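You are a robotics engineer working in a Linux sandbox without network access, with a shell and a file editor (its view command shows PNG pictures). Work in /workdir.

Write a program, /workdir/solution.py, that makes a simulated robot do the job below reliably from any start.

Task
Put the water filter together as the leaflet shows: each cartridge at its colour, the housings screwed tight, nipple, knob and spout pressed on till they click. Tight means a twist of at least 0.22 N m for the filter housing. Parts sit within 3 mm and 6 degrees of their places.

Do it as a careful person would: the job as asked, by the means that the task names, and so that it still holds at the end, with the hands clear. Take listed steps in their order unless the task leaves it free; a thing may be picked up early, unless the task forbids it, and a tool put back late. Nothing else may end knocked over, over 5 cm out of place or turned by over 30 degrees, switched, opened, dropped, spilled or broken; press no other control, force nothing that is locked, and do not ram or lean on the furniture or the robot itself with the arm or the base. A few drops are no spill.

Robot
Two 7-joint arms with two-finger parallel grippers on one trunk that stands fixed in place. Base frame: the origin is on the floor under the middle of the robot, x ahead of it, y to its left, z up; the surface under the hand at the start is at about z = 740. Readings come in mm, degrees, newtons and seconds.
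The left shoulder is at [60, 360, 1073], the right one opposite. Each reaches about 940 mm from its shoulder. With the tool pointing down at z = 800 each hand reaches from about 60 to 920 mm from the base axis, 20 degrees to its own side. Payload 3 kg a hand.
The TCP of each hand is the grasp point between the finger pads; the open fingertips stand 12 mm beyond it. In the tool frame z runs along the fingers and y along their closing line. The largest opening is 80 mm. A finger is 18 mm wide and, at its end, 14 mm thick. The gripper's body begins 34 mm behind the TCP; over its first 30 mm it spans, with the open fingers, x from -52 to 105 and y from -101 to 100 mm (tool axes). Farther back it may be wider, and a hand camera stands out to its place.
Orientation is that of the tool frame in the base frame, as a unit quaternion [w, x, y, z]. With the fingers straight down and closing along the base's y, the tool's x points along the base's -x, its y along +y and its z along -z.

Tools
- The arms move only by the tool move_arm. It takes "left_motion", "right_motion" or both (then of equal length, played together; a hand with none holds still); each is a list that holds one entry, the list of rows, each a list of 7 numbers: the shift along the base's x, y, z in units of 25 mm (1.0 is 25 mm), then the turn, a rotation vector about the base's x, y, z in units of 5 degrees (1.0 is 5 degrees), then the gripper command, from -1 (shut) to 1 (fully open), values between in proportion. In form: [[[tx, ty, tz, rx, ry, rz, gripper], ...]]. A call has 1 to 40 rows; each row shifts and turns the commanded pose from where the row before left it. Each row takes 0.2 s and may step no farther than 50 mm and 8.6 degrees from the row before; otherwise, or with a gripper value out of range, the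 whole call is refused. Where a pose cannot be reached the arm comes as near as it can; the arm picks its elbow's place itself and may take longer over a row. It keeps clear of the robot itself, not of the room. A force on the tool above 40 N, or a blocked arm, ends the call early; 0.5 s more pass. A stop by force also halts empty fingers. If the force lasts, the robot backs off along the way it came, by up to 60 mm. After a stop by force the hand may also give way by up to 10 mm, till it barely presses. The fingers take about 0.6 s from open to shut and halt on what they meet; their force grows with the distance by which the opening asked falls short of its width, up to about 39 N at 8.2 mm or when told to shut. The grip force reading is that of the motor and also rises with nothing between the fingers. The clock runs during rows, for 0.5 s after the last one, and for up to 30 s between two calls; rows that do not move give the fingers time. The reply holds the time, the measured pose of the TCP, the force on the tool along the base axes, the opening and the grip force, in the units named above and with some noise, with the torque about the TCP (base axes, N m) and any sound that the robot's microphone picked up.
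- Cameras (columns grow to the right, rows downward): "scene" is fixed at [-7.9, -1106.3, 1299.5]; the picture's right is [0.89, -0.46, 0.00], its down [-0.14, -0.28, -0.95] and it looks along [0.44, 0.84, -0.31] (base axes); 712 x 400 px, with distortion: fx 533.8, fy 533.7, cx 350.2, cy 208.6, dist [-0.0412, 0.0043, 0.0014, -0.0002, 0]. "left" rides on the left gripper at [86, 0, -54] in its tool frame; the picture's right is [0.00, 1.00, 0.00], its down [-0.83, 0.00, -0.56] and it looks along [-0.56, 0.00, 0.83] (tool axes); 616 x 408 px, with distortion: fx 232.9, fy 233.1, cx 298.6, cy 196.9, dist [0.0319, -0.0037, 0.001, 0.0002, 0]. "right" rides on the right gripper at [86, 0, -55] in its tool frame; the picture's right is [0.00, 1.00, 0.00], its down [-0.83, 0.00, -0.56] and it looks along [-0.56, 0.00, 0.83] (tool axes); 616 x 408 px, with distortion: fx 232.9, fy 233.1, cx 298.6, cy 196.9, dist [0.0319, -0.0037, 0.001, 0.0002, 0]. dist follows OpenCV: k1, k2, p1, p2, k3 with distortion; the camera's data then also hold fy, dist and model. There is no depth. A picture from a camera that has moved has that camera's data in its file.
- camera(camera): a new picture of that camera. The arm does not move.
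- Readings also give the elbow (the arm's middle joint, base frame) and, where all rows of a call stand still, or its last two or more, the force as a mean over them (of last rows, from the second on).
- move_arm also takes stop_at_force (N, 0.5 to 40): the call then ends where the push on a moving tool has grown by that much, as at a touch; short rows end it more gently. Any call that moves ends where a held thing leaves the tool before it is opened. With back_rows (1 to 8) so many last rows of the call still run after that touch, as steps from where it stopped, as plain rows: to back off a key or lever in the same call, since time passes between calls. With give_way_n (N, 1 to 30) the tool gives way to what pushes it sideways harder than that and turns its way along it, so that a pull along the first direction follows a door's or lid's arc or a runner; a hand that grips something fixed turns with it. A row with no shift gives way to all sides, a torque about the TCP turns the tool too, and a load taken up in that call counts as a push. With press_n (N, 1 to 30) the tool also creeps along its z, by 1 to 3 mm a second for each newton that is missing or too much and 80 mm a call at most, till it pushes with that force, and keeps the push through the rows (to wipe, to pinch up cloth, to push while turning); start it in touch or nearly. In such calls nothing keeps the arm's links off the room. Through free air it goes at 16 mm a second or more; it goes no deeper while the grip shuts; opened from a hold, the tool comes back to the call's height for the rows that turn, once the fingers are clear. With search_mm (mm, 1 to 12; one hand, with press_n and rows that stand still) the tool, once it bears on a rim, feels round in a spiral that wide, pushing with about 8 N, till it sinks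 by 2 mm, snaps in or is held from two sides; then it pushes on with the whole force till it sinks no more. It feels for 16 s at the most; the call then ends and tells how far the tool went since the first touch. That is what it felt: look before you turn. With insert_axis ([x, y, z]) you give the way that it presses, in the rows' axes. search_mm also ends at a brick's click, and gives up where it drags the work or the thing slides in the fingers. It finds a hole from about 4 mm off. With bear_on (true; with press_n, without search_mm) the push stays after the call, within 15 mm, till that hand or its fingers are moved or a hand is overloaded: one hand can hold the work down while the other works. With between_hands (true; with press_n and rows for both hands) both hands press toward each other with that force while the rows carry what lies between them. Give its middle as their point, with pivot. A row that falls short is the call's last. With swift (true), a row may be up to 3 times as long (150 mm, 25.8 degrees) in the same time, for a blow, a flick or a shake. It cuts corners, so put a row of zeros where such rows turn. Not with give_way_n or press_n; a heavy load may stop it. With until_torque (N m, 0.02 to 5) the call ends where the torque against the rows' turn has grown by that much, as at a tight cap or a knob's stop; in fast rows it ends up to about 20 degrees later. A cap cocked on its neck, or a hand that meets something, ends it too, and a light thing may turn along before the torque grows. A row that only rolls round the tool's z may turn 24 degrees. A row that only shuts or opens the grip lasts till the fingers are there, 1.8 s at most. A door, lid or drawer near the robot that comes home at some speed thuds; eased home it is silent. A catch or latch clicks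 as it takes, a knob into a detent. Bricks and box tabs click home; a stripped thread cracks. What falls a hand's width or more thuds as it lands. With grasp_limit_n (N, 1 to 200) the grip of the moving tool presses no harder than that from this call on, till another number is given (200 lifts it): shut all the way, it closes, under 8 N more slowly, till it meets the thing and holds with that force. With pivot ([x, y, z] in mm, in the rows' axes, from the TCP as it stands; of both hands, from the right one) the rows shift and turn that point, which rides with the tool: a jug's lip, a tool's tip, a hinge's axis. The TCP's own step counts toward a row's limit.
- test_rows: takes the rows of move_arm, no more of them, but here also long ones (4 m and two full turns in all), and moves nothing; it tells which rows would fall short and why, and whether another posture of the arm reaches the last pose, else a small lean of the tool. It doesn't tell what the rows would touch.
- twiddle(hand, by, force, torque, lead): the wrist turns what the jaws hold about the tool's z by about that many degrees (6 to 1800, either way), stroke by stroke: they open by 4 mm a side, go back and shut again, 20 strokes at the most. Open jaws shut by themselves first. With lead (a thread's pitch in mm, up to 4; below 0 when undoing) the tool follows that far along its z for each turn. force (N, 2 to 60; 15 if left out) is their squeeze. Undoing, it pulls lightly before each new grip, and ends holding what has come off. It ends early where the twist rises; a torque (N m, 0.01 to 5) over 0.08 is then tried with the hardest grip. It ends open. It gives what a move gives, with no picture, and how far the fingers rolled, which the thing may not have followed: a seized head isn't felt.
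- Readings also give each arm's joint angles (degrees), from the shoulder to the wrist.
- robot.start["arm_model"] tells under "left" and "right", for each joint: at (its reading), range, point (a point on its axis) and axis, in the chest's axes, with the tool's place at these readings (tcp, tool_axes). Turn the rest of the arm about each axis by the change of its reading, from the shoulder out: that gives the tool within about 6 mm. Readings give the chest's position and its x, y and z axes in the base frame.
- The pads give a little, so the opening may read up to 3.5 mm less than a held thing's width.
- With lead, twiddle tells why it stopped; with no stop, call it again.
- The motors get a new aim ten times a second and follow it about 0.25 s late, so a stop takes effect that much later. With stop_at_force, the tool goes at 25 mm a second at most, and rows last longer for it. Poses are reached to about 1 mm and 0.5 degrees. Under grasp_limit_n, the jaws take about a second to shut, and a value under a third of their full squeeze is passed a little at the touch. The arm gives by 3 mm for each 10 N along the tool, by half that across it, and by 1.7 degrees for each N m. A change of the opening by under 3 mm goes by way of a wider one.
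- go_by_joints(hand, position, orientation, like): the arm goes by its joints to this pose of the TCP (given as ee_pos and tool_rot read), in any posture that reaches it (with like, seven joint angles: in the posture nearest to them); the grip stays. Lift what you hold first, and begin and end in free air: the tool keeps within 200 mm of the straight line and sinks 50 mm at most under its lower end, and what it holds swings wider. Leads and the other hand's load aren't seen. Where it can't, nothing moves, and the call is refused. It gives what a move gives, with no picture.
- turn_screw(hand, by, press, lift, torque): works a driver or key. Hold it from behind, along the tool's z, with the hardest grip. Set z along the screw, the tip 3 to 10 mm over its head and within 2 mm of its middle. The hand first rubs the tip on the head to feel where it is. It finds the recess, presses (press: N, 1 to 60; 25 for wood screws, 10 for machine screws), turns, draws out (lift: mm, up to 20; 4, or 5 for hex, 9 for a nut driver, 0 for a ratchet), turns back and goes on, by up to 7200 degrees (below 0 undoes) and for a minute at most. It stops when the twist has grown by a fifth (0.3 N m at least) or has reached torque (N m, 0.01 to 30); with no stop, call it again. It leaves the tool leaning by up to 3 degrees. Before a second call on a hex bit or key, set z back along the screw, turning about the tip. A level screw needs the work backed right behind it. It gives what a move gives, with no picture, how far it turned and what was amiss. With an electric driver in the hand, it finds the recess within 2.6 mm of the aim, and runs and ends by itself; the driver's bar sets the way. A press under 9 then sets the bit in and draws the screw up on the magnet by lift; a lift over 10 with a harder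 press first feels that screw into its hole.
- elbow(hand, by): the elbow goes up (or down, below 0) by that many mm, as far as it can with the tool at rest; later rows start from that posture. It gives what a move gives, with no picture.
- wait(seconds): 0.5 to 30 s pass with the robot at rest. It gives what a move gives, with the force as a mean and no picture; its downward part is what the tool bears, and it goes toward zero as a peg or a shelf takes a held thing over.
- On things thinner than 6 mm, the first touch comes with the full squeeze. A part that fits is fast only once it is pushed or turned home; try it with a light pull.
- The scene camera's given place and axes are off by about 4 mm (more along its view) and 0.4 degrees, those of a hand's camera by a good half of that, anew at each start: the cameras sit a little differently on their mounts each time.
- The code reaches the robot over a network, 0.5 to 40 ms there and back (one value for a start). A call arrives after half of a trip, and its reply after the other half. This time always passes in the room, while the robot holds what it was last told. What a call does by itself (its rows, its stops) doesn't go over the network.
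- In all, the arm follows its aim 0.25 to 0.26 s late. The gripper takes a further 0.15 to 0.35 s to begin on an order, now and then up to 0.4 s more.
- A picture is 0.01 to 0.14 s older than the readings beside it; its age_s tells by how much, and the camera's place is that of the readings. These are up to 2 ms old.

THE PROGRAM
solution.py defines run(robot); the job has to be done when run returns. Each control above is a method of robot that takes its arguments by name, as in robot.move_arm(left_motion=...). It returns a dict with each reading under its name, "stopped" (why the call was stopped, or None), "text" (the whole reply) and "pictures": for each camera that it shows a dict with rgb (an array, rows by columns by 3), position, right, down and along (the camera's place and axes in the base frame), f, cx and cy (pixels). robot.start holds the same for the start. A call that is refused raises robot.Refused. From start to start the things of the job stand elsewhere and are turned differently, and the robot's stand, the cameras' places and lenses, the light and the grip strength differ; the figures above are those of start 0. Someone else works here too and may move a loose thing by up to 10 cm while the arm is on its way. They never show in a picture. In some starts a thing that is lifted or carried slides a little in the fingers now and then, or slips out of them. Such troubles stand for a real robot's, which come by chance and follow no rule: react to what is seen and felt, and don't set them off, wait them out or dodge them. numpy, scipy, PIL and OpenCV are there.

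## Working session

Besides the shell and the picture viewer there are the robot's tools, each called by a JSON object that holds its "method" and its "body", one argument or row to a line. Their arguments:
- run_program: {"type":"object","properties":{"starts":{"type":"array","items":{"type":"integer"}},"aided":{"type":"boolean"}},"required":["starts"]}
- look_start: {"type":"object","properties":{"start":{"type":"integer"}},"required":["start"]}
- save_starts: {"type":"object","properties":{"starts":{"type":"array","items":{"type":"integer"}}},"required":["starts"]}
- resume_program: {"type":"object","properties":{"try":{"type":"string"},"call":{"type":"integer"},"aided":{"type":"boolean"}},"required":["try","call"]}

Start 0 reads:
time: 0.0
left_ee_pos: [593.9, 265.4, 1084.8]
left_tool_rot: [0.0, 0.0, 1.0, 0.0]
left_wrist_force: [0.0, 0.1, -0.5]
left_moment: [-0.01, -0.02, -0.01]
left_opening: 80.0
left_grip_force: 0.1
left_joint angles: [7.6, -1.5, 2.4, 118.2, 0.1, 63.2, 10.0]
left_elbow: [130.8, 349.1, 1393.4]
right_ee_pos: [646.3, -239.9, 1007.6]
right_tool_rot: [0.0, 0.0, 1.0, 0.0]
right_wrist_force: [0.8, -0.1, 0.1]
right_moment: [0.0, -0.02, -0.03]
right_opening: 80.2
right_grip_force: 0.1
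right_joint angles: [6.9, 12.2, 4.9, 112.4, -1.2, 55.4, 12.4]
right_elbow: [206.2, -334.2, 1366.1]
chest position: [-0.0, 0.0, 1073.1]
chest axes: [[1.0, 0.0004, 0.0], [-0.0004, 1.0, 0.0], [0.0, 0.0, 1.0]]
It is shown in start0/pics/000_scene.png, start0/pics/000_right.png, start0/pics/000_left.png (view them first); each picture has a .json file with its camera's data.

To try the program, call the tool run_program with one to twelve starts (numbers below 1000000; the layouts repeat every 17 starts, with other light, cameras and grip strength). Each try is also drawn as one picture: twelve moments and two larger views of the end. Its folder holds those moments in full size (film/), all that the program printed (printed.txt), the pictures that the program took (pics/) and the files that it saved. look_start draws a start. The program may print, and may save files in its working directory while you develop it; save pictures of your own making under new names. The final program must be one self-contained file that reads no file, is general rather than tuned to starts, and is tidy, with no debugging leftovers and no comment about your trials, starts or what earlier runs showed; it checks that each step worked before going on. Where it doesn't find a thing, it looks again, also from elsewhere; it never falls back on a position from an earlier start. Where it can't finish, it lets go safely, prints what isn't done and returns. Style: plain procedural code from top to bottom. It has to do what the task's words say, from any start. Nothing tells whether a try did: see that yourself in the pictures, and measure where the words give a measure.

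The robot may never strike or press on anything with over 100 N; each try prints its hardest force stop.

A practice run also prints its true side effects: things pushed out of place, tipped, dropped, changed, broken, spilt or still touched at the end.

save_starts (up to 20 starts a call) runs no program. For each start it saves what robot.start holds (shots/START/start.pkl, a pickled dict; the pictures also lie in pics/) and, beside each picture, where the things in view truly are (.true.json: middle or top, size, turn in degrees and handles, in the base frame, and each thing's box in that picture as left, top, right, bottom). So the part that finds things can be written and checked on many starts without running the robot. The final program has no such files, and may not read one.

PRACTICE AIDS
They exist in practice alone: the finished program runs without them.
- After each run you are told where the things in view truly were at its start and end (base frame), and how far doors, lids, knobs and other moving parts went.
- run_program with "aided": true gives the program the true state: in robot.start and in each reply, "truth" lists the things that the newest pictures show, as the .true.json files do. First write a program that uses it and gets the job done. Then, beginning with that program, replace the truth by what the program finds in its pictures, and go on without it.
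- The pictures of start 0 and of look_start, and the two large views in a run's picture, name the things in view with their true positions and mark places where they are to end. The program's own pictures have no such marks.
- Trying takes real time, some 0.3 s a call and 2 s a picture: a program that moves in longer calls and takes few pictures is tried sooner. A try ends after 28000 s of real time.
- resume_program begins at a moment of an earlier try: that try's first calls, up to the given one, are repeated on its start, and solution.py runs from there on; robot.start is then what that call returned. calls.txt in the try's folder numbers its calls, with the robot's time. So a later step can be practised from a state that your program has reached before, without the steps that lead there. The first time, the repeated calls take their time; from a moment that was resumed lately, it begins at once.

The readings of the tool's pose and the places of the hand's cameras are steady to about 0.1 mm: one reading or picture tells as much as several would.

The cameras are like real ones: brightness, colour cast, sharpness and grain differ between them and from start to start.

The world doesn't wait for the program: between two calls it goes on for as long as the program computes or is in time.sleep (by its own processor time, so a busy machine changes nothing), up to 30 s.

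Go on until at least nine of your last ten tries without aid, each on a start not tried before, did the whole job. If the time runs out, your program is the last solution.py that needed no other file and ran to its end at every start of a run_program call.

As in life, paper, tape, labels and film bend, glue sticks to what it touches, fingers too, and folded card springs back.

```bash
cd /workdir; ls -laR . | head -60; cat start0/pics/*.json; nproc; free -g; python3 -c "import cv2, scipy, numpy; print(cv2.__version__, scipy.__version__, numpy.__version__)"; pip list 2>/dev/null
```

```text
.:
total 16
drwxr-xr-x  4 agent agent 4096 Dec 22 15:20 .
drwxr-xr-x 22 root  root  4096 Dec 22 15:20 ..
drwxr-xr-x  2 agent agent 4096 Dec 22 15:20 pics
drwxr-xr-x  3 agent agent 4096 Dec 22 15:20 start0

./pics:
total 8
drwxr-xr-x 2 agent agent 4096 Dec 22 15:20 .
drwxr-xr-x 4 agent agent 4096 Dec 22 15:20 ..

./start0:
total 12
drwxr-xr-x 3 agent agent 4096 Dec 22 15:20 .
drwxr-xr-x 4 agent agent 4096 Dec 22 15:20 ..
drwxr-xr-x 2 agent agent 4096 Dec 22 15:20 pics

./start0/pics:
total 1056
drwxr-xr-x 2 agent agent   4096 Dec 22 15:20 .
drwxr-xr-x 3 agent agent   4096 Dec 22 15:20 ..
-rw-r--r-- 1 agent agent    270 Jan  1  1970 000_left.json
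-rw-r--r-- 1 agent agent 350656 Jan  1  1970 000_left.png
-rw-r--r-- 1 agent agent    268 Jan  1  1970 000_right.json
-rw-r--r-- 1 agent agent 314395 Jan  1  1970 000_right.png
-rw-r--r-- 1 agent agent    274 Jan  1  1970 000_scene.json
-rw-r--r-- 1 agent agent 390095 Jan  1  1970 000_scene.png
{"position": [509.8, 265.5, 1140.9], "right": [-0.0016, 1.0, 0.0003], "down": [0.8262, 0.0011, 0.5634], "along": [0.5634, 0.0011, -0.8262], "f": 232.9, "cx": 298.6, "cy": 196.9, "fy": 233.1, "dist": [0.0319, -0.0037, 0.001, 0.0002, 0], "model": "radial", "age_s": 0.019}{"position": [559.9, -240.1, 1061.1], "right": [-0.0014, 1.0, 0.0003], "down": [0.826, 0.001, 0.5636], "along": [0.5636, 0.0009, -0.826], "f": 232.9, "cx": 298.6, "cy": 196.9, "fy": 233.1, "dist": [0.0319, -0.0037, 0.001, 0.0002, 0], "model": "radial", "age_s": 0.027}{"position": [-7.9, -1106.3, 1299.5], "right": [0.8858, -0.464, 0.0], "down": [-0.1441, -0.2752, -0.9505], "along": [0.4411, 0.842, -0.3106], "f": 533.8, "cx": 350.2, "cy": 208.6, "fy": 533.7, "dist": [-0.0412, 0.0043, 0.0014, -0.0002, 0], "model": "radial", "age_s": 0.066}2
               total        used        free      shared  buff/cache   available
Mem:               3           0           3           0           0           3
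Swap:              0           0           0
4.12.0 1.16.1 2.3.5
```

View /workdir/start0/pics/000_scene.png

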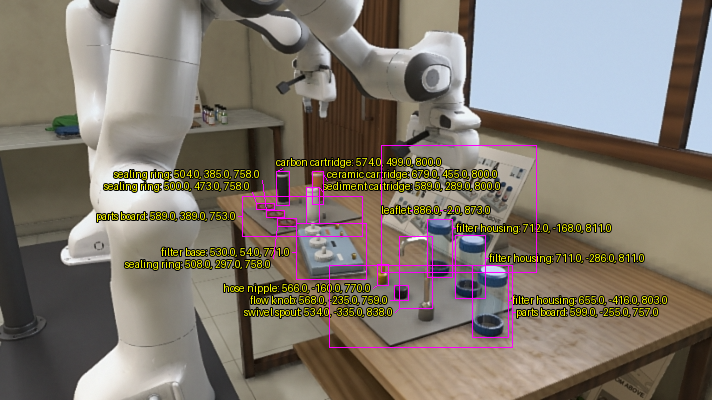

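View /workdir/start0/pics/000_right.png

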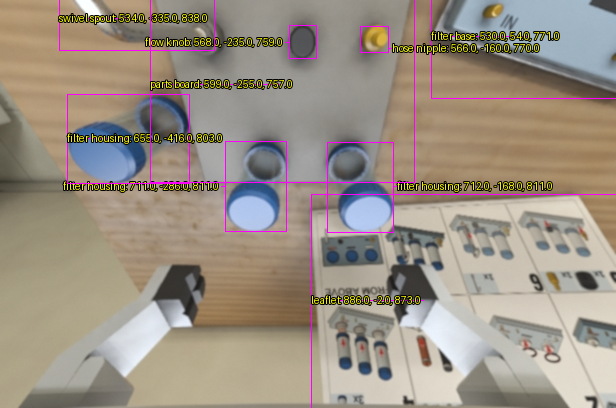

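View /workdir/start0/pics/000_left.png

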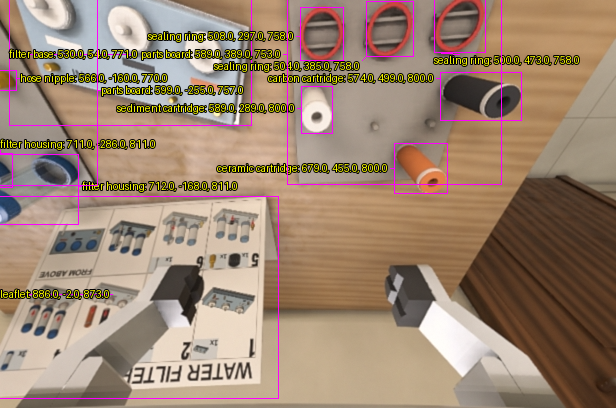

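{"method": "save_starts", "body": {
  "starts": [0,1,2,3,4,5,6,7,8,9,10,11,12,13,14,15,16]
}}

```text
shots/0: start.pkl, pics/000_scene.true.json, pics/000_right.true.json, pics/000_left.true.json
shots/1: start.pkl, pics/000_scene.true.json, pics/000_right.true.json, pics/000_left.true.json
shots/2: start.pkl, pics/000_scene.true.json, pics/000_right.true.json, pics/000_left.true.json
shots/3: start.pkl, pics/000_scene.true.json, pics/000_right.true.json, pics/000_left.true.json
shots/4: start.pkl, pics/000_scene.true.json, pics/000_right.true.json, pics/000_left.true.json
shots/5: start.pkl, pics/000_scene.true.json, pics/000_right.true.json, pics/000_left.true.json
shots/6: start.pkl, pics/000_scene.true.json, pics/000_right.true.json, pics/000_left.true.json
shots/7: start.pkl, pics/000_scene.true.json, pics/000_right.true.json, pics/000_left.true.json
shots/8: start.pkl, pics/000_scene.true.json, pics/000_right.true.json, pics/000_left.true.json
shots/9: start.pkl, pics/000_scene.true.json, pics/000_right.true.json, pics/000_left.true.json
shots/10: start.pkl, pics/000_scene.true.json, pics/000_right.true.json, pics/000_left.true.json
shots/11: start.pkl, pics/000_scene.true.json, pics/000_right.true.json, pics/000_left.true.json
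shots/12: start.pkl, pics/000_scene.true.json, pics/000_right.true.json, pics/000_left.true.json
shots/13: start.pkl, pics/000_scene.true.json, pics/000_right.true.json, pics/000_left.true.json
shots/14: start.pkl, pics/000_scene.true.json, pics/000_right.true.json, pics/000_left.true.json
shots/15: start.pkl, pics/000_scene.true.json, pics/000_right.true.json, pics/000_left.true.json
shots/16: start.pkl, pics/000_scene.true.json, pics/000_right.true.json, pics/000_left.true.json
```

```bash
cd /workdir; ls -R shots/0; cat shots/0/pics/*scene.true.json; python3 -c "
import pickle
d=pickle.load(open('shots/0/start.pkl','rb'))
for k,v in d.items():
    if k!='pictures': print(k,v)
print({k:list(v.keys()) for k,v in d['pictures'].items()})
"
```

```text
shots/0:
pics
start.pkl

shots/0/pics:
000_left.json
000_left.png
000_left.true.json
000_right.json
000_right.png
000_right.true.json
000_scene.json
000_scene.png
000_scene.true.json
{"time_s": 0.0, "things": [{"name": "filter base", "centre": [530.0, 54.0, 771.0], "size": [270.0, 135.0, 62.0], "yaw": 75.0, "tilt": 0, "foot_top_z": [740.0, 802.0], "box": [296, 223, 366, 279]}, {"name": "sealing ring", "centre": [500.0, 473.0, 758.0], "size": [55.0, 55.0, 5.0], "yaw": -87.0, "tilt": 0, "foot_top_z": [756.0, 761.0], "box": [256, 203, 274, 209]}, {"name": "sediment cartridge", "centre": [589.0, 289.0, 800.0], "size": [34.0, 36.0, 105.0], "yaw": 31.0, "tilt": 0, "foot_top_z": [748.0, 853.0], "box": [306, 187, 319, 223]}, {"name": "sealing ring", "centre": [504.0, 385.0, 758.0], "size": [55.0, 55.0, 5.0], "yaw": -87.0, "tilt": 0, "foot_top_z": [756.0, 761.0], "box": [266, 210, 284, 217]}, {"name": "carbon cartridge", "centre": [574.0, 499.0, 800.0], "size": [34.0, 36.0, 105.0], "yaw": 18.0, "tilt": 0, "foot_top_z": [748.0, 853.0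], "box": [276, 171, 289, 205]}, {"name": "sealing ring", "centre": [508.0, 297.0, 758.0], "size": [55.0, 55.0, 5.0], "yaw": -87.0, "tilt": 0, "foot_top_z": [756.0, 761.0], "box": [277, 218, 296, 226]}, {"name": "ceramic cartridge", "centre": [679.0, 455.0, 800.0], "size": [34.0, 36.0, 105.0], "yaw": -85.0, "tilt": 0, "foot_top_z": [748.0, 853.0], "box": [312, 171, 323, 204]}, {"name": "filter housing", "centre": [712.0, -168.0, 811.0], "size": [55.0, 55.0, 126.0], "yaw": -56.0, "tilt": 0, "foot_top_z": [748.0, 874.0], "box": [427, 219, 452, 277]}, {"name": "filter housing", "centre": [711.0, -286.0, 811.0], "size": [55.0, 55.0, 126.0], "yaw": 159.0, "tilt": 0, "foot_top_z": [748.0, 874.0], "box": [455, 235, 485, 298]}, {"name": "filter housing", "centre": [655.0, -416.0, 803.0], "size": [55.0, 55.0, 126.0], "yaw": -82.0, "tilt": 0, "foot_top_z": [740.0, 866.0], "box": [472, 265, 508, 337]}, {"name": "hose nipple", "centre": [566.0, -160.0, 770.0], "size": [22.0, 22.0, 44.0], "yaw": -121.0, "tilt": 0, "foot_top_z": [748.0, 792.0], "box": [377, 264, 388, 285]}, {"name": "flow knob", "centre": [568.0, -235.0, 759.0], "size": [28.0, 28.0, 22.0], "yaw": 38.0, "tilt": 0, "foot_top_z": [748.0, 770.0], "box": [394, 285, 408, 300]}, {"name": "swivel spout", "centre": [534.0, -335.0, 838.0], "size": [22.0, 78.0, 182.0], "yaw": -90.0, "tilt": 1, "foot_top_z": [747.0, 930.0], "box": [399, 236, 432, 308]}, {"name": "parts board", "centre": [599.0, -255.0, 757.0], "size": [260.0, 300.0, 35.0], "yaw": -90.0, "tilt": 0, "foot_top_z": [740.0, 775.0], "box": [329, 265, 512, 347]}, {"name": "parts board", "centre": [589.0, 389.0, 753.0], "size": [260.0, 300.0, 26.0], "yaw": -87.0, "tilt": 0, "foot_top_z": [740.0, 766.0], "box": [242, 196, 362, 236]}, {"name": "leaflet", "centre": [886.0,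 -2.0, 873.0], "size": [420.0, 193.0, 265.0], "yaw": -86.0, "tilt": 0, "foot_top_z": [740.0, 1005.0], "box": [381, 145, 536, 272]}]}stopped None
text time: 0.0
left_ee_pos: [593.9, 265.4, 1084.8]
left_tool_rot: [0.0, 0.0, 1.0, 0.0]
left_wrist_force: [0.0, 0.1, -0.5]
left_moment: [-0.01, -0.02, -0.01]
left_opening: 80.0
left_grip_force: 0.1
left_joint angles: [7.6, -1.5, 2.4, 118.2, 0.1, 63.2, 10.0]
left_elbow: [130.8, 349.1, 1393.4]
right_ee_pos: [646.3, -239.9, 1007.6]
right_tool_rot: [0.0, 0.0, 1.0, 0.0]
right_wrist_force: [0.8, -0.1, 0.1]
right_moment: [0.0, -0.02, -0.03]
right_opening: 80.2
right_grip_force: 0.1
right_joint angles: [6.9, 12.2, 4.9, 112.4, -1.2, 55.4, 12.4]
right_elbow: [206.2, -334.2, 1366.1]
chest position: [-0.0, 0.0, 1073.1]
chest axes: [[1.0, 0.0004, 0.0], [-0.0004, 1.0, 0.0], [0.0, 0.0, 1.0]]
time 0.0
left_ee_pos [593.9, 265.4, 1084.8]
left_tool_rot [0.0, 0.0, 1.0, 0.0]
left_wrist_force [0.0, 0.1, -0.5]
left_moment [-0.01, -0.02, -0.01]
left_opening 80.0
left_grip_force 0.1
left_joint angles [7.6, -1.5, 2.4, 118.2, 0.1, 63.2, 10.0]
left_elbow [130.8, 349.1, 1393.4]
right_ee_pos [646.3, -239.9, 1007.6]
right_tool_rot [0.0, 0.0, 1.0, 0.0]
right_wrist_force [0.8, -0.1, 0.1]
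right_moment [0.0, -0.02, -0.03]
right_opening 80.2
right_grip_force 0.1
right_joint angles [6.9, 12.2, 4.9, 112.4, -1.2, 55.4, 12.4]
right_elbow [206.2, -334.2, 1366.1]
chest position [-0.0, 0.0, 1073.1]
chest axes [[1.0, 0.0004, 0.0], [-0.0004, 1.0, 0.0], [0.0, 0.0, 1.0]]
arm_model {'left': {'at': [7.62, -1.47, 2.43, 118.23, 0.07, 63.25, 10.04], 'range': [[-164.0, 164.0], [-99.0, 99.0], [-164.0, 164.0], [6.0, 174.0], [-164.0, 164.0], [-33.0, 179.0], [-209.0, 119.0]], 'point': [[60.0, 360.0, 0.0], [60.0, 360.0, 0.0], [52.0, 361.1, 315.9], [133.2, 346.7, 318.0], [507.4, 280.4, 218.8], [507.4, 280.4, 218.8], [594.0, 265.1, 111.8]], 'axis': [[0.0, 0.0, -1.0], [0.1326, 0.9912, 0.0], [0.0254, -0.0034, -0.9997], [0.1746, 0.9846, 0.0011], [-0.8793, 0.1554, 0.4503], [0.1741, 0.9847, 0.0], [0.0001, 0.0, 1.0]], 'slides': [False, False, False, False, False, False, False], 'tcp': [594.0, 265.1, 11.8], 'tool_axes': [[-1.0, -0.0004, 0.0001], [-0.0004, 1.0, 0.0], [-0.0001, 0.0, -1.0]]}, 'right': {'at': [6.94, 12.23, 4.86, 112.38, -1.25, 55.44, 12.38], 'range': [[-164.0, 164.0], [-99.0, 99.0], [-164.0, 164.0], [6.0, 174.0], [-164.0, 164.0], [-33.0, 179.0], [-209.0, 119.0]], 'point': [[60.0, -360.0, 0.0], [60.0, -360.0, 0.0], [126.4, -351.9, 308.8], [205.4, -335.3, 291.4], [560.3, -259.0, 141.5], [560.3, -259.0, 141.5], [646.2, -240.1, 34.5]], 'axis': [[0.0, 0.0, 1.0], [-0.1209, 0.9927, 0.0], [0.2103, 0.0256, 0.9773], [-0.2027, 0.9791, 0.018], [0.8043, 0.1769, -0.5672], [-0.2148, 0.9767, 0.0], [0.0, 0.0, -1.0]], 'slides': [False, False, False, False, False, False, False], 'tcp': [646.2, -240.1, -65.5], 'tool_axes': [[-1.0, -0.0004, 0.0], [-0.0004, 1.0, 0.0], [0.0, 0.0, -1.0]]}}
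{'scene': ['position', 'right', 'down', 'along', 'f', 'cx', 'cy', 'fy', 'dist', 'model', 'age_s', 'rgb'], 'right': ['position', 'right', 'down', 'along', 'f', 'cx', 'cy', 'fy', 'dist', 'model', 'age_s', 'rgb'], 'left': ['position', 'right', 'down', 'along', 'f', 'cx', 'cy', 'fy', 'dist', 'model', 'age_s', 'rgb']}
```

```bash
cd /workdir; cat > sheet.py <<'E'
import sys, cv2, numpy as np
def sheet(files, cols, out, scale=1.0):
    ims=[cv2.imread(f) if isinstance(f,str) else f for f in files]
    ims=[cv2.resize(i,None,fx=scale,fy=scale,interpolation=cv2.INTER_CUBIC if scale>1 else cv2.INTER_AREA) for i in ims]
    h=max(i.shape[0] for i in ims); w=max(i.shape[1] for i in ims)
    rows=(len(ims)+cols-1)//cols
    S=np.zeros((rows*h,cols*w,3),np.uint8)
    for k,i in enumerate(ims):
        r,c=divmod(k,cols); S[r*h:r*h+i.shape[0],c*w:c*w+i.shape[1]]=i
    cv2.imwrite(out,S)
if __name__=='__main__':
    sheet(sys.argv[4:],int(sys.argv[2]),sys.argv[1],float(sys.argv[3]))
E
mkdir -p v
python3 sheet.py v/a.png 3 0.9 shots/{1,2,3,4,5,6,7,8,9}/pics/000_scene.png
python3 - <<'E'
import json,pickle
for s in range(17):
    T={}
    for c in ['scene','left','right']:
        for t in json.load(open(f'shots/{s}/pics/000_{c}.true.json'))['things']:
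            T[(t['name'],tuple(t['centre']))]=t
    d=pickle.load(open(f'shots/{s}/start.pkl','rb'))
    print(s,d['left_ee_pos'],d['right_ee_pos'],d['chest position'],d['pictures']['scene']['position'])
    print('   ','; '.join(f"{k[0].split()[0][:3]}{k[0].split()[-1][:4]} {int(k[1][0])},{int(k[1][1])},{int(k[1][2])} y{int(t['yaw'])}" for k,t in sorted(T.items())))
E
```

```text
0 [593.9, 265.4, 1084.8] [646.3, -239.9, 1007.6] [-0.0, 0.0, 1073.1] [   -7.9 -1106.3  1299.5]
    carcart 574,499,800 y18; cercart 679,455,800 y-85; filbase 530,54,771 y75; filhous 655,-416,803 y-82; filhous 711,-286,811 y159; filhous 712,-168,811 y-56; floknob 568,-235,759 y38; hosnipp 566,-160,770 y-121; lealeaf 886,-2,873 y-86; parboar 589,389,753 y-87; parboar 599,-255,757 y-90; searing 500,473,758 y-87; searing 504,385,758 y-87; searing 508,297,758 y-87; sedcart 589,289,800 y31; swispou 534,-335,838 y-90
1 [537.2, 341.5, 1054.9] [647.6, -249.2, 1110.9] [0.1, -0.1, 1072.9] [ 114.7  962.1 1071.9]
    carcart 804,593,757 y-15; cercart 722,432,800 y-103; filbase 661,45,771 y0; filhous 717,-205,811 y57; filhous 754,-318,811 y-117; filhous 863,-57,767 y154; floknob 535,-122,754 y85; hosnipp 627,-112,770 y80; parboar 689,396,753 y-100; parboar 696,-231,757 y-99; searing 591,324,758 y-100; searing 606,411,758 y-100; searing 621,497,758 y-100; sedcart 677,325,800 y0; swispou 619,-300,838 y-99
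2 [557.4, 269.3, 1100.2] [507.8, -133.4, 1054.7] [-0.1, 0.1, 1073.1] [ 168.   877.4 1421.1]
    carcart 726,611,757 y-173; cercart 706,459,800 y-16; filbase 697,88,771 y141; filhous 766,-211,811 y165; filhous 773,-300,811 y-172; filhous 824,-131,811 y97; floknob 536,-164,751 y154; hosnipp 598,-132,770 y-132; parboar 697,418,753 y-88; parboar 708,-215,757 y-90; searing 610,503,758 y-88; searing 612,415,758 y-88; searing 615,327,758 y-88; sedcart 726,225,757 y150; swispou 643,-295,838 y-90
3 [606.8, 320.5, 1023.9] [602.9, -259.8, 1039.6] [-0.0, -0.0, 1073.0] [ -54.7 1180.9 1427.4]
    carcart 620,482,800 y-134; cercart 554,354,800 y97; filbase 509,114,771 y170; filhous 620,-282,811 y46; filhous 624,-164,811 y-16; filhous 759,-475,767 y-135; floknob 520,-296,759 y-54; hosnipp 472,-178,770 y60; lealeaf 868,100,873 y-86; parboar 553,383,753 y-88; parboar 558,-289,757 y-91; searing 465,467,758 y-88; searing 468,380,758 y-88; searing 471,292,758 y-88; sedcart 596,296,800 y-88; swispou 492,-369,838 y-91
4 [471.4, 254.2, 1111.8] [535.8, -133.0, 1073.7] [0.1, -0.0, 1073.0] [  99.2  844.5 1461.6]
    carcart 701,621,792 y-146; cercart 692,549,800 y-140; filbase 649,162,771 y-85; filhous 688,-422,767 y169; filhous 724,-113,811 y-114; filhous 834,-216,768 y98; floknob 595,-173,759 y174; hosnipp 660,-32,762 y28; parboar 604,-201,757 y-91; parboar 608,465,753 y-90; searing 523,377,758 y-90; searing 523,465,758 y-90; searing 523,553,758 y-90; sedcart 629,396,800 y-124; swispou 537,-279,838 y-91
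5 [583.4, 174.7, 1065.2] [652.2, -247.1, 1031.4] [0.1, 0.1, 1072.9] [ 179.9  718.8 1473.9]
    carcart 582,444,800 y-179; cercart 593,354,800 y162; filbase 538,-12,771 y-96; filhous 671,-522,767 y-88; filhous 707,-302,811 y81; filhous 714,-210,811 y-160; floknob 456,-320,759 y120; hosnipp 572,-286,770 y-61; lealeaf 924,25,873 y-94; parboar 578,321,753 y-91; parboar 595,-316,757 y-86; searing 492,235,758 y-91; searing 493,323,758 y-91; searing 494,411,758 y-91; sedcart 697,70,792 y2; swispou 536,-400,838 y-86
6 [564.0, 306.8, 1067.9] [658.8, -140.1, 1061.7] [-0.1, -0.1, 1073.1] [ -14.4  736.2 1417.2]
    carcart 684,554,800 y-136; cercart 614,446,800 y23; filbase 663,82,771 y80; filhous 530,-401,803 y41; filhous 682,-248,811 y1; filhous 693,-127,811 y-90; floknob 465,-256,759 y116; hosnipp 478,-87,770 y116; lealeaf 892,130,873 y-92; parboar 604,444,753 y-95; parboar 608,-215,757 y-90; searing 512,364,758 y-95; searing 519,451,758 y-95; searing 527,539,758 y-95; sedcart 488,160,792 y168; swispou 543,-295,838 y-90
7 [498.6, 203.8, 1113.0] [643.0, -266.9, 1056.1] [0.1, -0.1, 1073.1] [ -21.3  871.1 1314.4]
    carcart 524,579,792 y-116; cercart 609,380,800 y-6; filbase 571,80,771 y-1; filhous 664,-281,811 y81; filhous 691,-120,767 y-3; filhous 712,-551,767 y-2; floknob 603,-278,759 y46; hosnipp 526,-234,770 y-173; parboar 597,371,753 y-89; parboar 599,-310,757 y-97; searing 510,457,758 y-89; searing 512,369,758 y-89; searing 514,281,758 y-89; sedcart 617,318,800 y-86; swispou 524,-381,838 y-97
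8 [513.5, 191.5, 1016.4] [523.2, -183.7, 1026.2] [0.1, 0.1, 1073.0] [ 208.4  869.8 1284.7]
    carcart 745,487,792 y-142; cercart 645,420,800 y129; filbase 637,44,771 y88; filhous 619,-272,811 y116; filhous 622,-441,803 y-151; filhous 801,-235,767 y0; floknob 488,-260,759 y-90; hosnipp 563,-209,770 y-90; lealeaf 857,93,873 y-97; parboar 558,-265,757 y-90; parboar 558,365,753 y-90; searing 473,277,758 y-90; searing 473,365,758 y-90; searing 473,453,758 y-90; sedcart 529,181,757 y47; swispou 493,-345,838 y-90
9 [478.5, 80.0, 1039.4] [550.1, -298.9, 1025.9] [-0.0, 0.1, 1072.9] [  71.4  920.  1120.7]
    carcart 648,467,757 y2; cercart 532,278,800 y-147; filbase 478,-63,771 y100; filhous 657,-529,803 y11; filhous 660,-279,811 y-90; filhous 668,-365,811 y130; floknob 443,-385,759 y41; hosnipp 468,-275,770 y149; lealeaf 840,-38,873 y-92; parboar 525,268,753 y-93; parboar 558,-365,757 y-90; searing 435,184,758 y-93; searing 440,272,758 y-93; searing 444,360,758 y-93; sedcart 554,214,800 y11; swispou 493,-445,838 y-90
10 [513.3, 169.7, 1012.3] [484.6, -191.6, 1070.2] [0.0, 0.1, 1073.0] [ 192.9 1254.  2029.6]
    carcart 682,435,800 y119; cercart 750,409,800 y93; filbase 653,2,771 y-168; filhous 794,-207,811 y127; filhous 803,-448,811 y-131; filhous 811,-305,811 y-89; floknob 579,-317,759 y-167; hosnipp 699,-288,770 y-43; parboar 679,353,753 y-94; parboar 685,-342,757 y-86; searing 589,271,758 y-94; searing 595,359,758 y-94; searing 600,447,758 y-94; sedcart 757,239,800 y14; swispou 626,-426,838 y-86
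11 [477.0, 308.7, 1033.2] [578.1, -216.2, 1085.4] [0.2, 0.0, 1073.1] [ 256.1 -906.4 1596.6]
    carcart 693,543,800 y-139; cercart 724,461,800 y-129; filbase 682,57,771 y-22; filhous 734,-307,811 y104; filhous 793,-127,811 y-90; filhous 843,-229,811 y-49; floknob 633,-253,759 y75; hosnipp 613,-128,770 y36; parboar 685,425,753 y-81; parboar 708,-215,757 y-90; searing 587,499,758 y-81; searing 601,412,758 y-81; searing 614,325,758 y-81; sedcart 691,355,800 y80; swispou 643,-295,838 y-90
12 [472.3, 253.3, 1094.2] [638.3, -187.7, 1068.8] [-0.1, -0.1, 1073.1] [ 187.6 -656.6 1428.8]
    carcart 698,433,800 y-87; cercart 603,298,800 y-74; filbase 575,68,771 y-4; filhous 662,-372,811 y-101; filhous 678,-285,811 y-101; filhous 728,-201,811 y173; floknob 448,-178,755 y134; hosnipp 538,-74,762 y-59; lealeaf 902,15,873 y-95; parboar 594,-270,757 y-101; parboar 610,361,753 y-90; searing 524,449,758 y-90; searing 525,361,758 y-90; searing 526,273,758 y-90; sedcart 645,176,773 y22; swispou 516,-336,838 y-101
13 [637.6, 169.6, 1029.7] [519.3, -256.9, 1079.7] [-0.1, 0.1, 1073.1] [ 113.7 1355.8 2046. ]
    carcart 647,522,792 y-125; cercart 589,303,800 y17; filbase 519,1,771 y93; filhous 673,-542,767 y-167; filhous 715,-242,811 y-76; filhous 718,-355,811 y109; floknob 452,-380,755 y-92; hosnipp 499,-170,762 y2; lealeaf 875,44,873 y-95; parboar 588,303,753 y-91; parboar 611,-342,757 y-88; searing 501,217,758 y-91; searing 503,305,758 y-91; searing 505,393,758 y-91; sedcart 583,184,800 y-123; swispou 549,-425,838 y-88
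14 [558.7, 291.1, 1106.1] [593.0, -107.0, 1007.3] [0.1, -0.1, 1072.9] [  42.6  746.6 1390.5]
    carcart 598,542,800 y6; cercart 695,441,800 y24; filbase 573,111,771 y-109; filhous 739,-321,811 y-15; filhous 743,-203,811 y22; filhous 747,-24,803 y117; floknob 634,-261,759 y19; hosnipp 524,-110,770 y-43; parboar 631,450,753 y-83; parboar 637,-234,757 y-99; searing 535,526,758 y-83; searing 547,439,758 y-83; searing 558,352,758 y-83; sedcart 730,253,757 y-168; swispou 559,-302,838 y-99
15 [540.2, 208.7, 1075.3] [536.9, -220.4, 1034.5] [-0.1, -0.1, 1073.1] [ 159.1 -992.7 2196.7]
    carcart 784,417,800 y43; cercart 699,377,800 y-130; filbase 717,44,771 y-99; filhous 791,-389,811 y22; filhous 797,-183,811 y-89; filhous 798,-271,811 y-89; floknob 553,-220,756 y-152; hosnipp 596,-114,762 y-159; parboar 677,351,753 y-94; parboar 713,-272,757 y-89; searing 585,270,758 y-94; searing 592,357,758 y-94; searing 598,445,758 y-94; sedcart 685,233,800 y145; swispou 649,-353,838 y-89
16 [553.4, 350.2, 1081.5] [516.1, -155.6, 1020.9] [0.0, -0.1, 1073.2] [-264.5 1214.  1899.3]
    carcart 716,599,800 y-170; cercart 681,480,800 y-84; filbase 682,90,771 y-171; filhous 755,-261,811 y-156; filhous 763,-167,811 y17; filhous 765,-76,811 y130; floknob 542,-130,751 y48; hosnipp 625,-58,770 y-172; parboar 701,475,753 y-91; parboar 708,-165,757 y-90; searing 615,388,758 y-91; searing 616,476,758 y-91; searing 618,564,758 y-91; sedcart 674,295,792 y61; swispou 643,-245,838 y-90
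```

View /workdir/v/a.png

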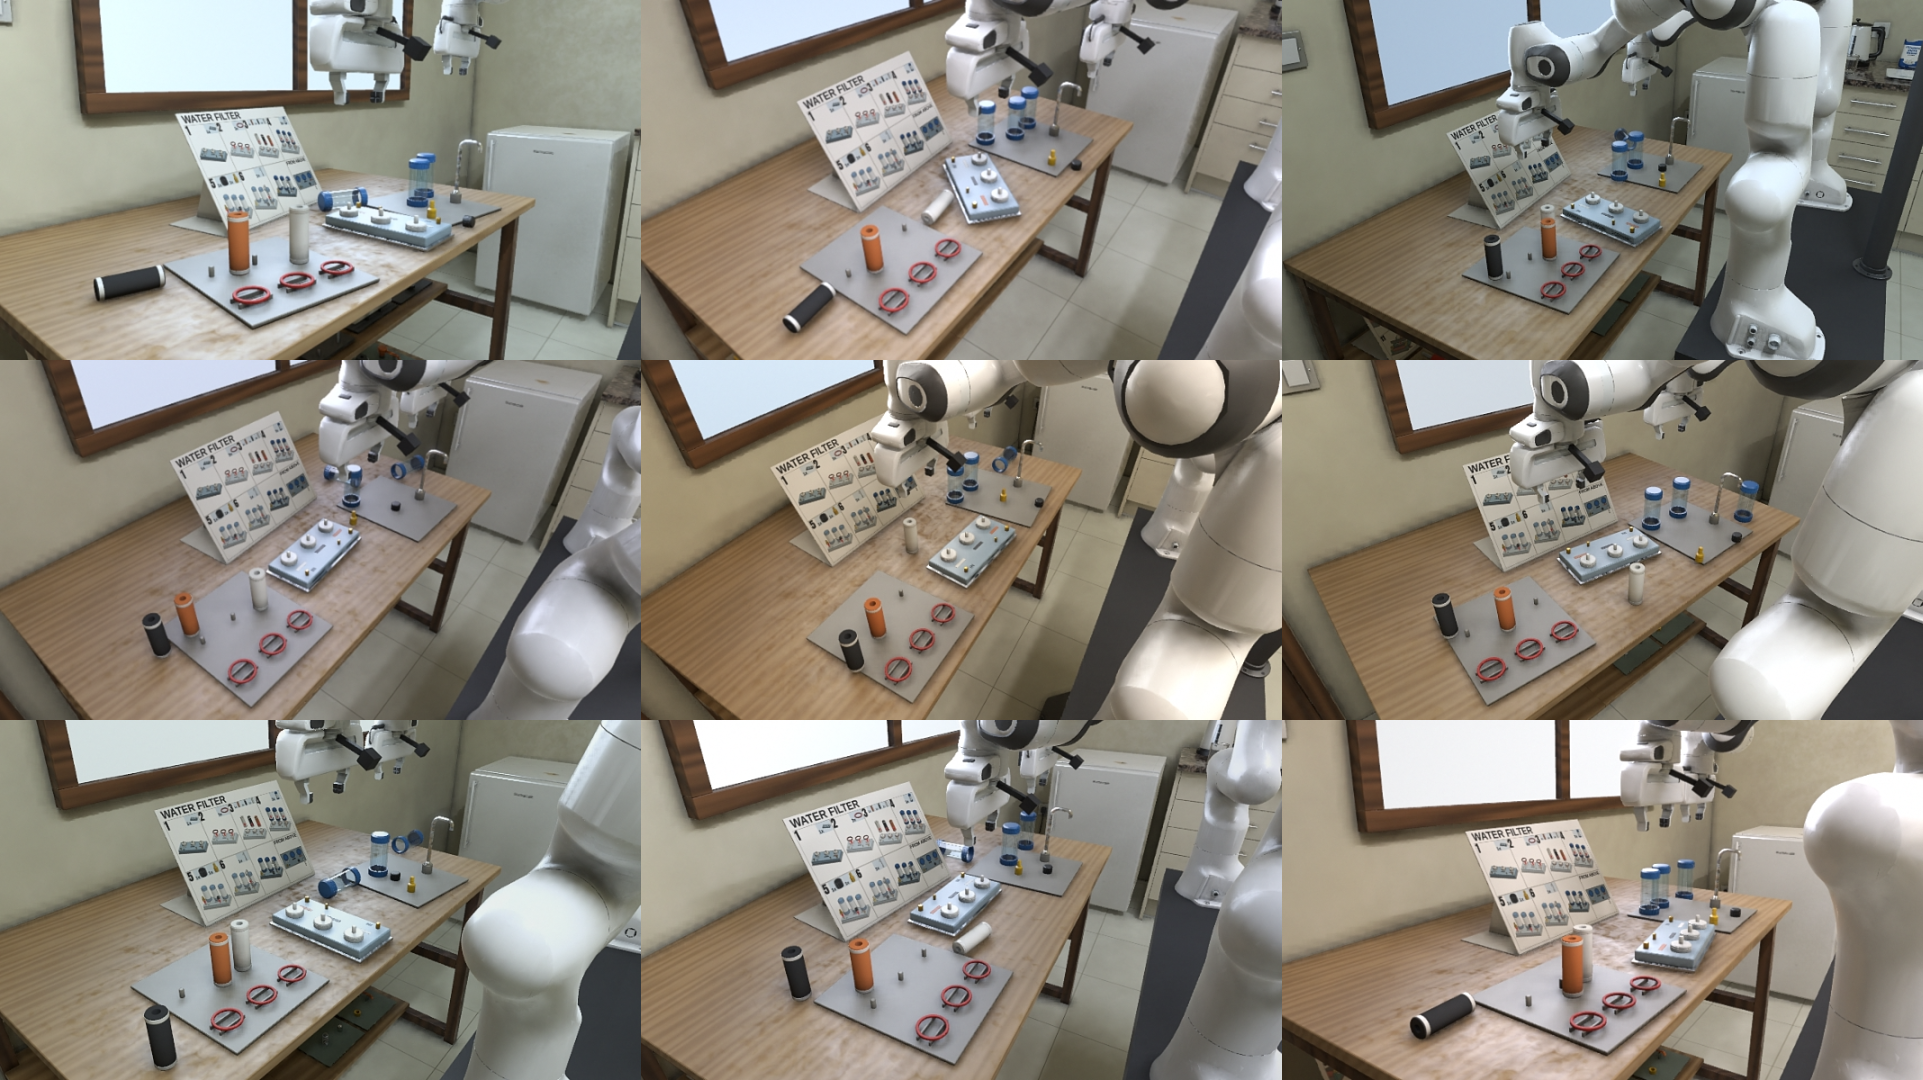

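```bash
cd /workdir; python3 sheet.py v/a.png 3 0.9 shots/{10,11,12,13,14,15,16,0}/pics/000_scene.png
python3 - <<'E'
import json,pickle
for s in range(17):
    T={}
    for c in ['scene','left','right']:
        for t in json.load(open(f'shots/{s}/pics/000_{c}.true.json'))['things']:
            T[(t['name'],tuple(t['centre']))]=t
    for k,t in sorted(T.items()):
        if t['tilt']>1 or t['name']=='flow knob' or set(t)-{'name','centre','size','yaw','tilt','foot_top_z','box'}: print(s,{a:b for a,b in t.items() if a!='box'})
E
```

```text
0 {'name': 'flow knob', 'centre': [568.0, -235.0, 759.0], 'size': [28.0, 28.0, 22.0], 'yaw': 38.0, 'tilt': 0, 'foot_top_z': [748.0, 770.0]}
1 {'name': 'carbon cartridge', 'centre': [804.0, 593.0, 757.0], 'size': [34.0, 36.0, 105.0], 'yaw': -15.0, 'tilt': 90, 'foot_top_z': [733.0, 782.0]}
1 {'name': 'filter housing', 'centre': [863.0, -57.0, 767.0], 'size': [55.0, 55.0, 126.0], 'yaw': 154.0, 'tilt': 90, 'foot_top_z': [739.0, 795.0]}
1 {'name': 'flow knob', 'centre': [535.0, -122.0, 754.0], 'size': [28.0, 28.0, 22.0], 'yaw': 85.0, 'tilt': 86, 'foot_top_z': [733.0, 774.0]}
2 {'name': 'carbon cartridge', 'centre': [726.0, 611.0, 757.0], 'size': [34.0, 36.0, 105.0], 'yaw': -173.0, 'tilt': 90, 'foot_top_z': [733.0, 782.0]}
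2 {'name': 'flow knob', 'centre': [536.0, -164.0, 751.0], 'size': [28.0, 28.0, 22.0], 'yaw': 154.0, 'tilt': 0, 'foot_top_z': [740.0, 762.0]}
2 {'name': 'sediment cartridge', 'centre': [726.0, 225.0, 757.0], 'size': [34.0, 36.0, 105.0], 'yaw': 150.0, 'tilt': 90, 'foot_top_z': [740.0, 774.0]}
3 {'name': 'filter housing', 'centre': [759.0, -475.0, 767.0], 'size': [55.0, 55.0, 126.0], 'yaw': -135.0, 'tilt': 90, 'foot_top_z': [729.0, 805.0]}
3 {'name': 'flow knob', 'centre': [520.0, -296.0, 759.0], 'size': [28.0, 28.0, 22.0], 'yaw': -54.0, 'tilt': 0, 'foot_top_z': [748.0, 770.0]}
4 {'name': 'filter housing', 'centre': [688.0, -422.0, 767.0], 'size': [55.0, 55.0, 126.0], 'yaw': 169.0, 'tilt': 90, 'foot_top_z': [729.0, 805.0]}
4 {'name': 'filter housing', 'centre': [834.0, -216.0, 768.0], 'size': [55.0, 55.0, 126.0], 'yaw': 98.0, 'tilt': 91, 'foot_top_z': [733.0, 803.0]}
4 {'name': 'flow knob', 'centre': [595.0, -173.0, 759.0], 'size': [28.0, 28.0, 22.0], 'yaw': 174.0, 'tilt': 0, 'foot_top_z': [748.0, 770.0]}
5 {'name': 'filter housing', 'centre': [671.0, -522.0, 767.0], 'size': [55.0, 55.0, 126.0], 'yaw': -88.0, 'tilt': 90, 'foot_top_z': [739.0, 795.0]}
5 {'name': 'flow knob', 'centre': [456.0, -320.0, 759.0], 'size': [28.0, 28.0, 22.0], 'yaw': 120.0, 'tilt': 0, 'foot_top_z': [748.0, 770.0]}
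6 {'name': 'flow knob', 'centre': [465.0, -256.0, 759.0], 'size': [28.0, 28.0, 22.0], 'yaw': 116.0, 'tilt': 0, 'foot_top_z': [748.0, 770.0]}
7 {'name': 'filter housing', 'centre': [691.0, -120.0, 767.0], 'size': [55.0, 55.0, 126.0], 'yaw': -3.0, 'tilt': 90, 'foot_top_z': [729.0, 805.0]}
7 {'name': 'filter housing', 'centre': [712.0, -551.0, 767.0], 'size': [55.0, 55.0, 126.0], 'yaw': -2.0, 'tilt': 91, 'foot_top_z': [728.0, 807.0]}
7 {'name': 'flow knob', 'centre': [603.0, -278.0, 759.0], 'size': [28.0, 28.0, 22.0], 'yaw': 46.0, 'tilt': 0, 'foot_top_z': [748.0, 770.0]}
8 {'name': 'filter housing', 'centre': [801.0, -235.0, 767.0], 'size': [55.0, 55.0, 126.0], 'yaw': 0.0, 'tilt': 90, 'foot_top_z': [739.0, 795.0]}
8 {'name': 'flow knob', 'centre': [488.0, -260.0, 759.0], 'size': [28.0, 28.0, 22.0], 'yaw': -90.0, 'tilt': 0, 'foot_top_z': [748.0, 770.0]}
8 {'name': 'sediment cartridge', 'centre': [529.0, 181.0, 757.0], 'size': [34.0, 36.0, 105.0], 'yaw': 47.0, 'tilt': 90, 'foot_top_z': [740.0, 774.0]}
9 {'name': 'carbon cartridge', 'centre': [648.0, 467.0, 757.0], 'size': [34.0, 36.0, 105.0], 'yaw': 2.0, 'tilt': 90, 'foot_top_z': [735.0, 780.0]}
9 {'name': 'flow knob', 'centre': [443.0, -385.0, 759.0], 'size': [28.0, 28.0, 22.0], 'yaw': 41.0, 'tilt': 0, 'foot_top_z': [748.0, 770.0]}
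10 {'name': 'flow knob', 'centre': [579.0, -317.0, 759.0], 'size': [28.0, 28.0, 22.0], 'yaw': -167.0, 'tilt': 0, 'foot_top_z': [748.0, 770.0]}
11 {'name': 'flow knob', 'centre': [633.0, -253.0, 759.0], 'size': [28.0, 28.0, 22.0], 'yaw': 75.0, 'tilt': 0, 'foot_top_z': [748.0, 770.0]}
12 {'name': 'flow knob', 'centre': [448.0, -178.0, 755.0], 'size': [28.0, 28.0, 22.0], 'yaw': 134.0, 'tilt': 23, 'foot_top_z': [738.0, 773.0]}
12 {'name': 'sediment cartridge', 'centre': [645.0, 176.0, 773.0], 'size': [34.0, 36.0, 105.0], 'yaw': 22.0, 'tilt': 71, 'foot_top_z': [732.0, 813.0]}
13 {'name': 'filter housing', 'centre': [673.0, -542.0, 767.0], 'size': [55.0, 55.0, 126.0], 'yaw': -167.0, 'tilt': 90, 'foot_top_z': [729.0, 805.0]}
13 {'name': 'flow knob', 'centre': [452.0, -380.0, 755.0], 'size': [28.0, 28.0, 22.0], 'yaw': -92.0, 'tilt': 24, 'foot_top_z': [739.0, 771.0]}
14 {'name': 'flow knob', 'centre': [634.0, -261.0, 759.0], 'size': [28.0, 28.0, 22.0], 'yaw': 19.0, 'tilt': 0, 'foot_top_z': [748.0, 770.0]}
14 {'name': 'sediment cartridge', 'centre': [730.0, 253.0, 757.0], 'size': [34.0, 36.0, 105.0], 'yaw': -168.0, 'tilt': 90, 'foot_top_z': [735.0, 780.0]}
15 {'name': 'flow knob', 'centre': [553.0, -220.0, 756.0], 'size': [28.0, 28.0, 22.0], 'yaw': -152.0, 'tilt': 23, 'foot_top_z': [738.0, 773.0]}
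16 {'name': 'flow knob', 'centre': [542.0, -130.0, 751.0], 'size': [28.0, 28.0, 22.0], 'yaw': 48.0, 'tilt': 0, 'foot_top_z': [740.0, 762.0]}
```

View /workdir/v/a.png

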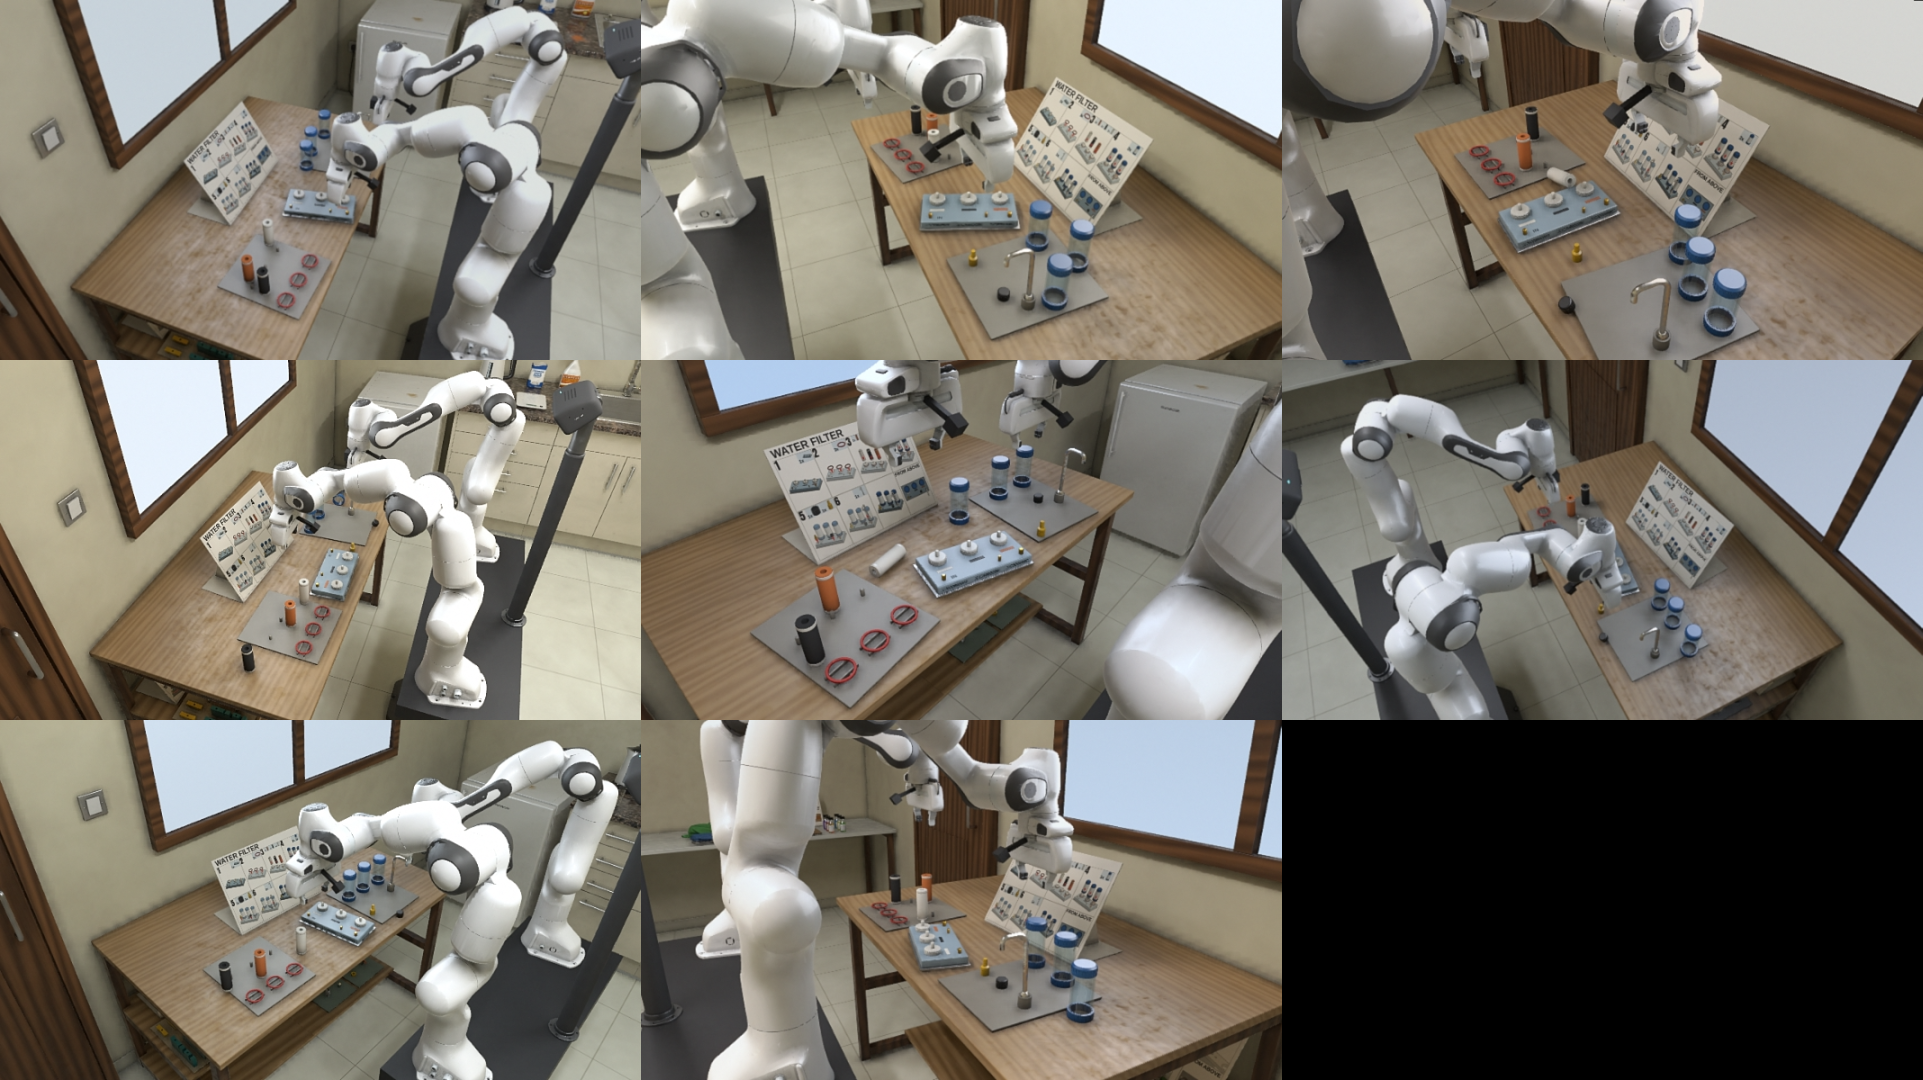

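```bash
cd /workdir; cat > lib0.py <<'E'
import numpy as np, pickle, cv2
from scipy.spatial.transform import Rotation as Rot
S={}
def init(robot):
    S['robot']=robot; S['r']=robot.start; S['grip']={h:(1.0 if robot.start[h+'_grip_force']<3 and robot.start[h+'_opening']>75 else (-1 if robot.start[h+'_grip_force']>3 else robot.start[h+'_opening']/40-1)) for h in ('left','right')}; S['n']=0
def pose(h):
    q=S['r'][h+'_tool_rot']
    return np.array(S['r'][h+'_ee_pos'],float), Rot.from_quat([q[1],q[2],q[3],q[0]]).as_matrix()
def Rz(a): return Rot.from_euler('z',a,degrees=True).as_matrix()
def Ry(a): return Rot.from_euler('y',a,degrees=True).as_matrix()
def Rx(a): return Rot.from_euler('x',a,degrees=True).as_matrix()
DOWN=np.diag([-1.,1,-1])
def down(yaw=0,pitch=0): return Rz(yaw)@Ry(-pitch)@DOWN
def rows(p0,R0,p,R,g,step=45,astep=8):
    d=np.array(p,float)-p0; w=Rot.from_matrix(R@R0.T).as_rotvec(degrees=True)
    n=int(max(1,np.ceil(np.linalg.norm(d)/step),np.ceil(np.linalg.norm(w)/astep)))
    return [list(map(float,list(d/n/25)+list(w/n/5)+[g]))]*n
def brief(h):
    r=S['r']; p,R=pose(h)
    return f"t{r['time']:.1f} {h} p{np.round(p,1).tolist()} z{np.round(R[:,2],3).tolist()} yaw{np.degrees(np.arctan2(-R[0,1],R[1,1])):.1f} F{r[h+'_wrist_force']} M{r[h+'_moment']} open {r[h+'_opening']} gf {r[h+'_grip_force']} stop {r['stopped']} "+' | '.join(l for l in r['text'].split('\n') if not l.startswith(('left_','right_','time','chest')))
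def call(h,rs,**kw):
    for i in range(0,len(rs),40):
        S['r']=S['robot'].move_arm(**{h+'_motion':[rs[i:i+40]]},**kw)
        print(brief(h))
        if S['r']['stopped']: break
    return S['r']
def move(h,p=None,R=None,g=None,step=45,astep=8,**kw):
    p0,R0=pose(h)
    if g is not None: S['grip'][h]=g/40-1
    return call(h,rows(p0,R0,p0 if p is None else p,R0 if R is None else R,S['grip'][h],step,astep),**kw)
def grip(h,g,**kw):
    S['grip'][h]=g/40-1
    return call(h,[[0,0,0,0,0,0,S['grip'][h]]],**kw)
def snap(h,name=None):
    r=S['robot'].camera(camera=h); pic=r['pictures'][h]
    S['n']+=1
    pic=dict(pic); pic['truth']=r.get('truth'); pic['read']={k:v for k,v in r.items() if k not in('pictures','truth')}
    pickle.dump(pic,open(f"{name or S['n']}.pkl",'wb'))
    return pic
def camat(h,cam,R):
    return move(h,np.array(cam,float)-R@np.array([86,0,-54.]),R)
E
cat lib0.py > solution.py; cat >> solution.py <<'E'
def run(robot):
    init(robot)
    h='left'
    r=move(h,[600,100,1100]); print(r['text']); print(r.keys(), r['pictures'].keys() if r.get('pictures') else None)
    print(robot.camera(camera='left').keys())
    for y in (100,0,-100):
        for z,x in ((1020,740),(940,680)):
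            if y==100 and z==1020: move('right',[500,-450,1100])
            camat(h,[x-30,y,z],down(0,15)); snap(h)
    move(h,[560,54,1050],down(0,0))
    camat(h,[530,54,1000],down(0,-34)); snap(h)
    camat(h,[550,130,920],down(0,-34)); snap(h)
    camat(h,[510,-30,920],down(0,-34)); snap(h)
    camat(h,[420,54,900],down(0,0)); snap(h)
    move(h,[500,100,1000],down(0,0))
    camat(h,[550,385,1020],down(0,-34)); snap(h)
    camat(h,[420,385,860],down(0,0)); snap(h)
    h='right'
    camat(h,[600,-260,1100],down(0,-34)); snap(h)
    camat(h,[400,-200,1050],down(0,0))
    camat(h,[400,-200,900],down(0,0)); snap(h)
E
```

```text
(no output)
```

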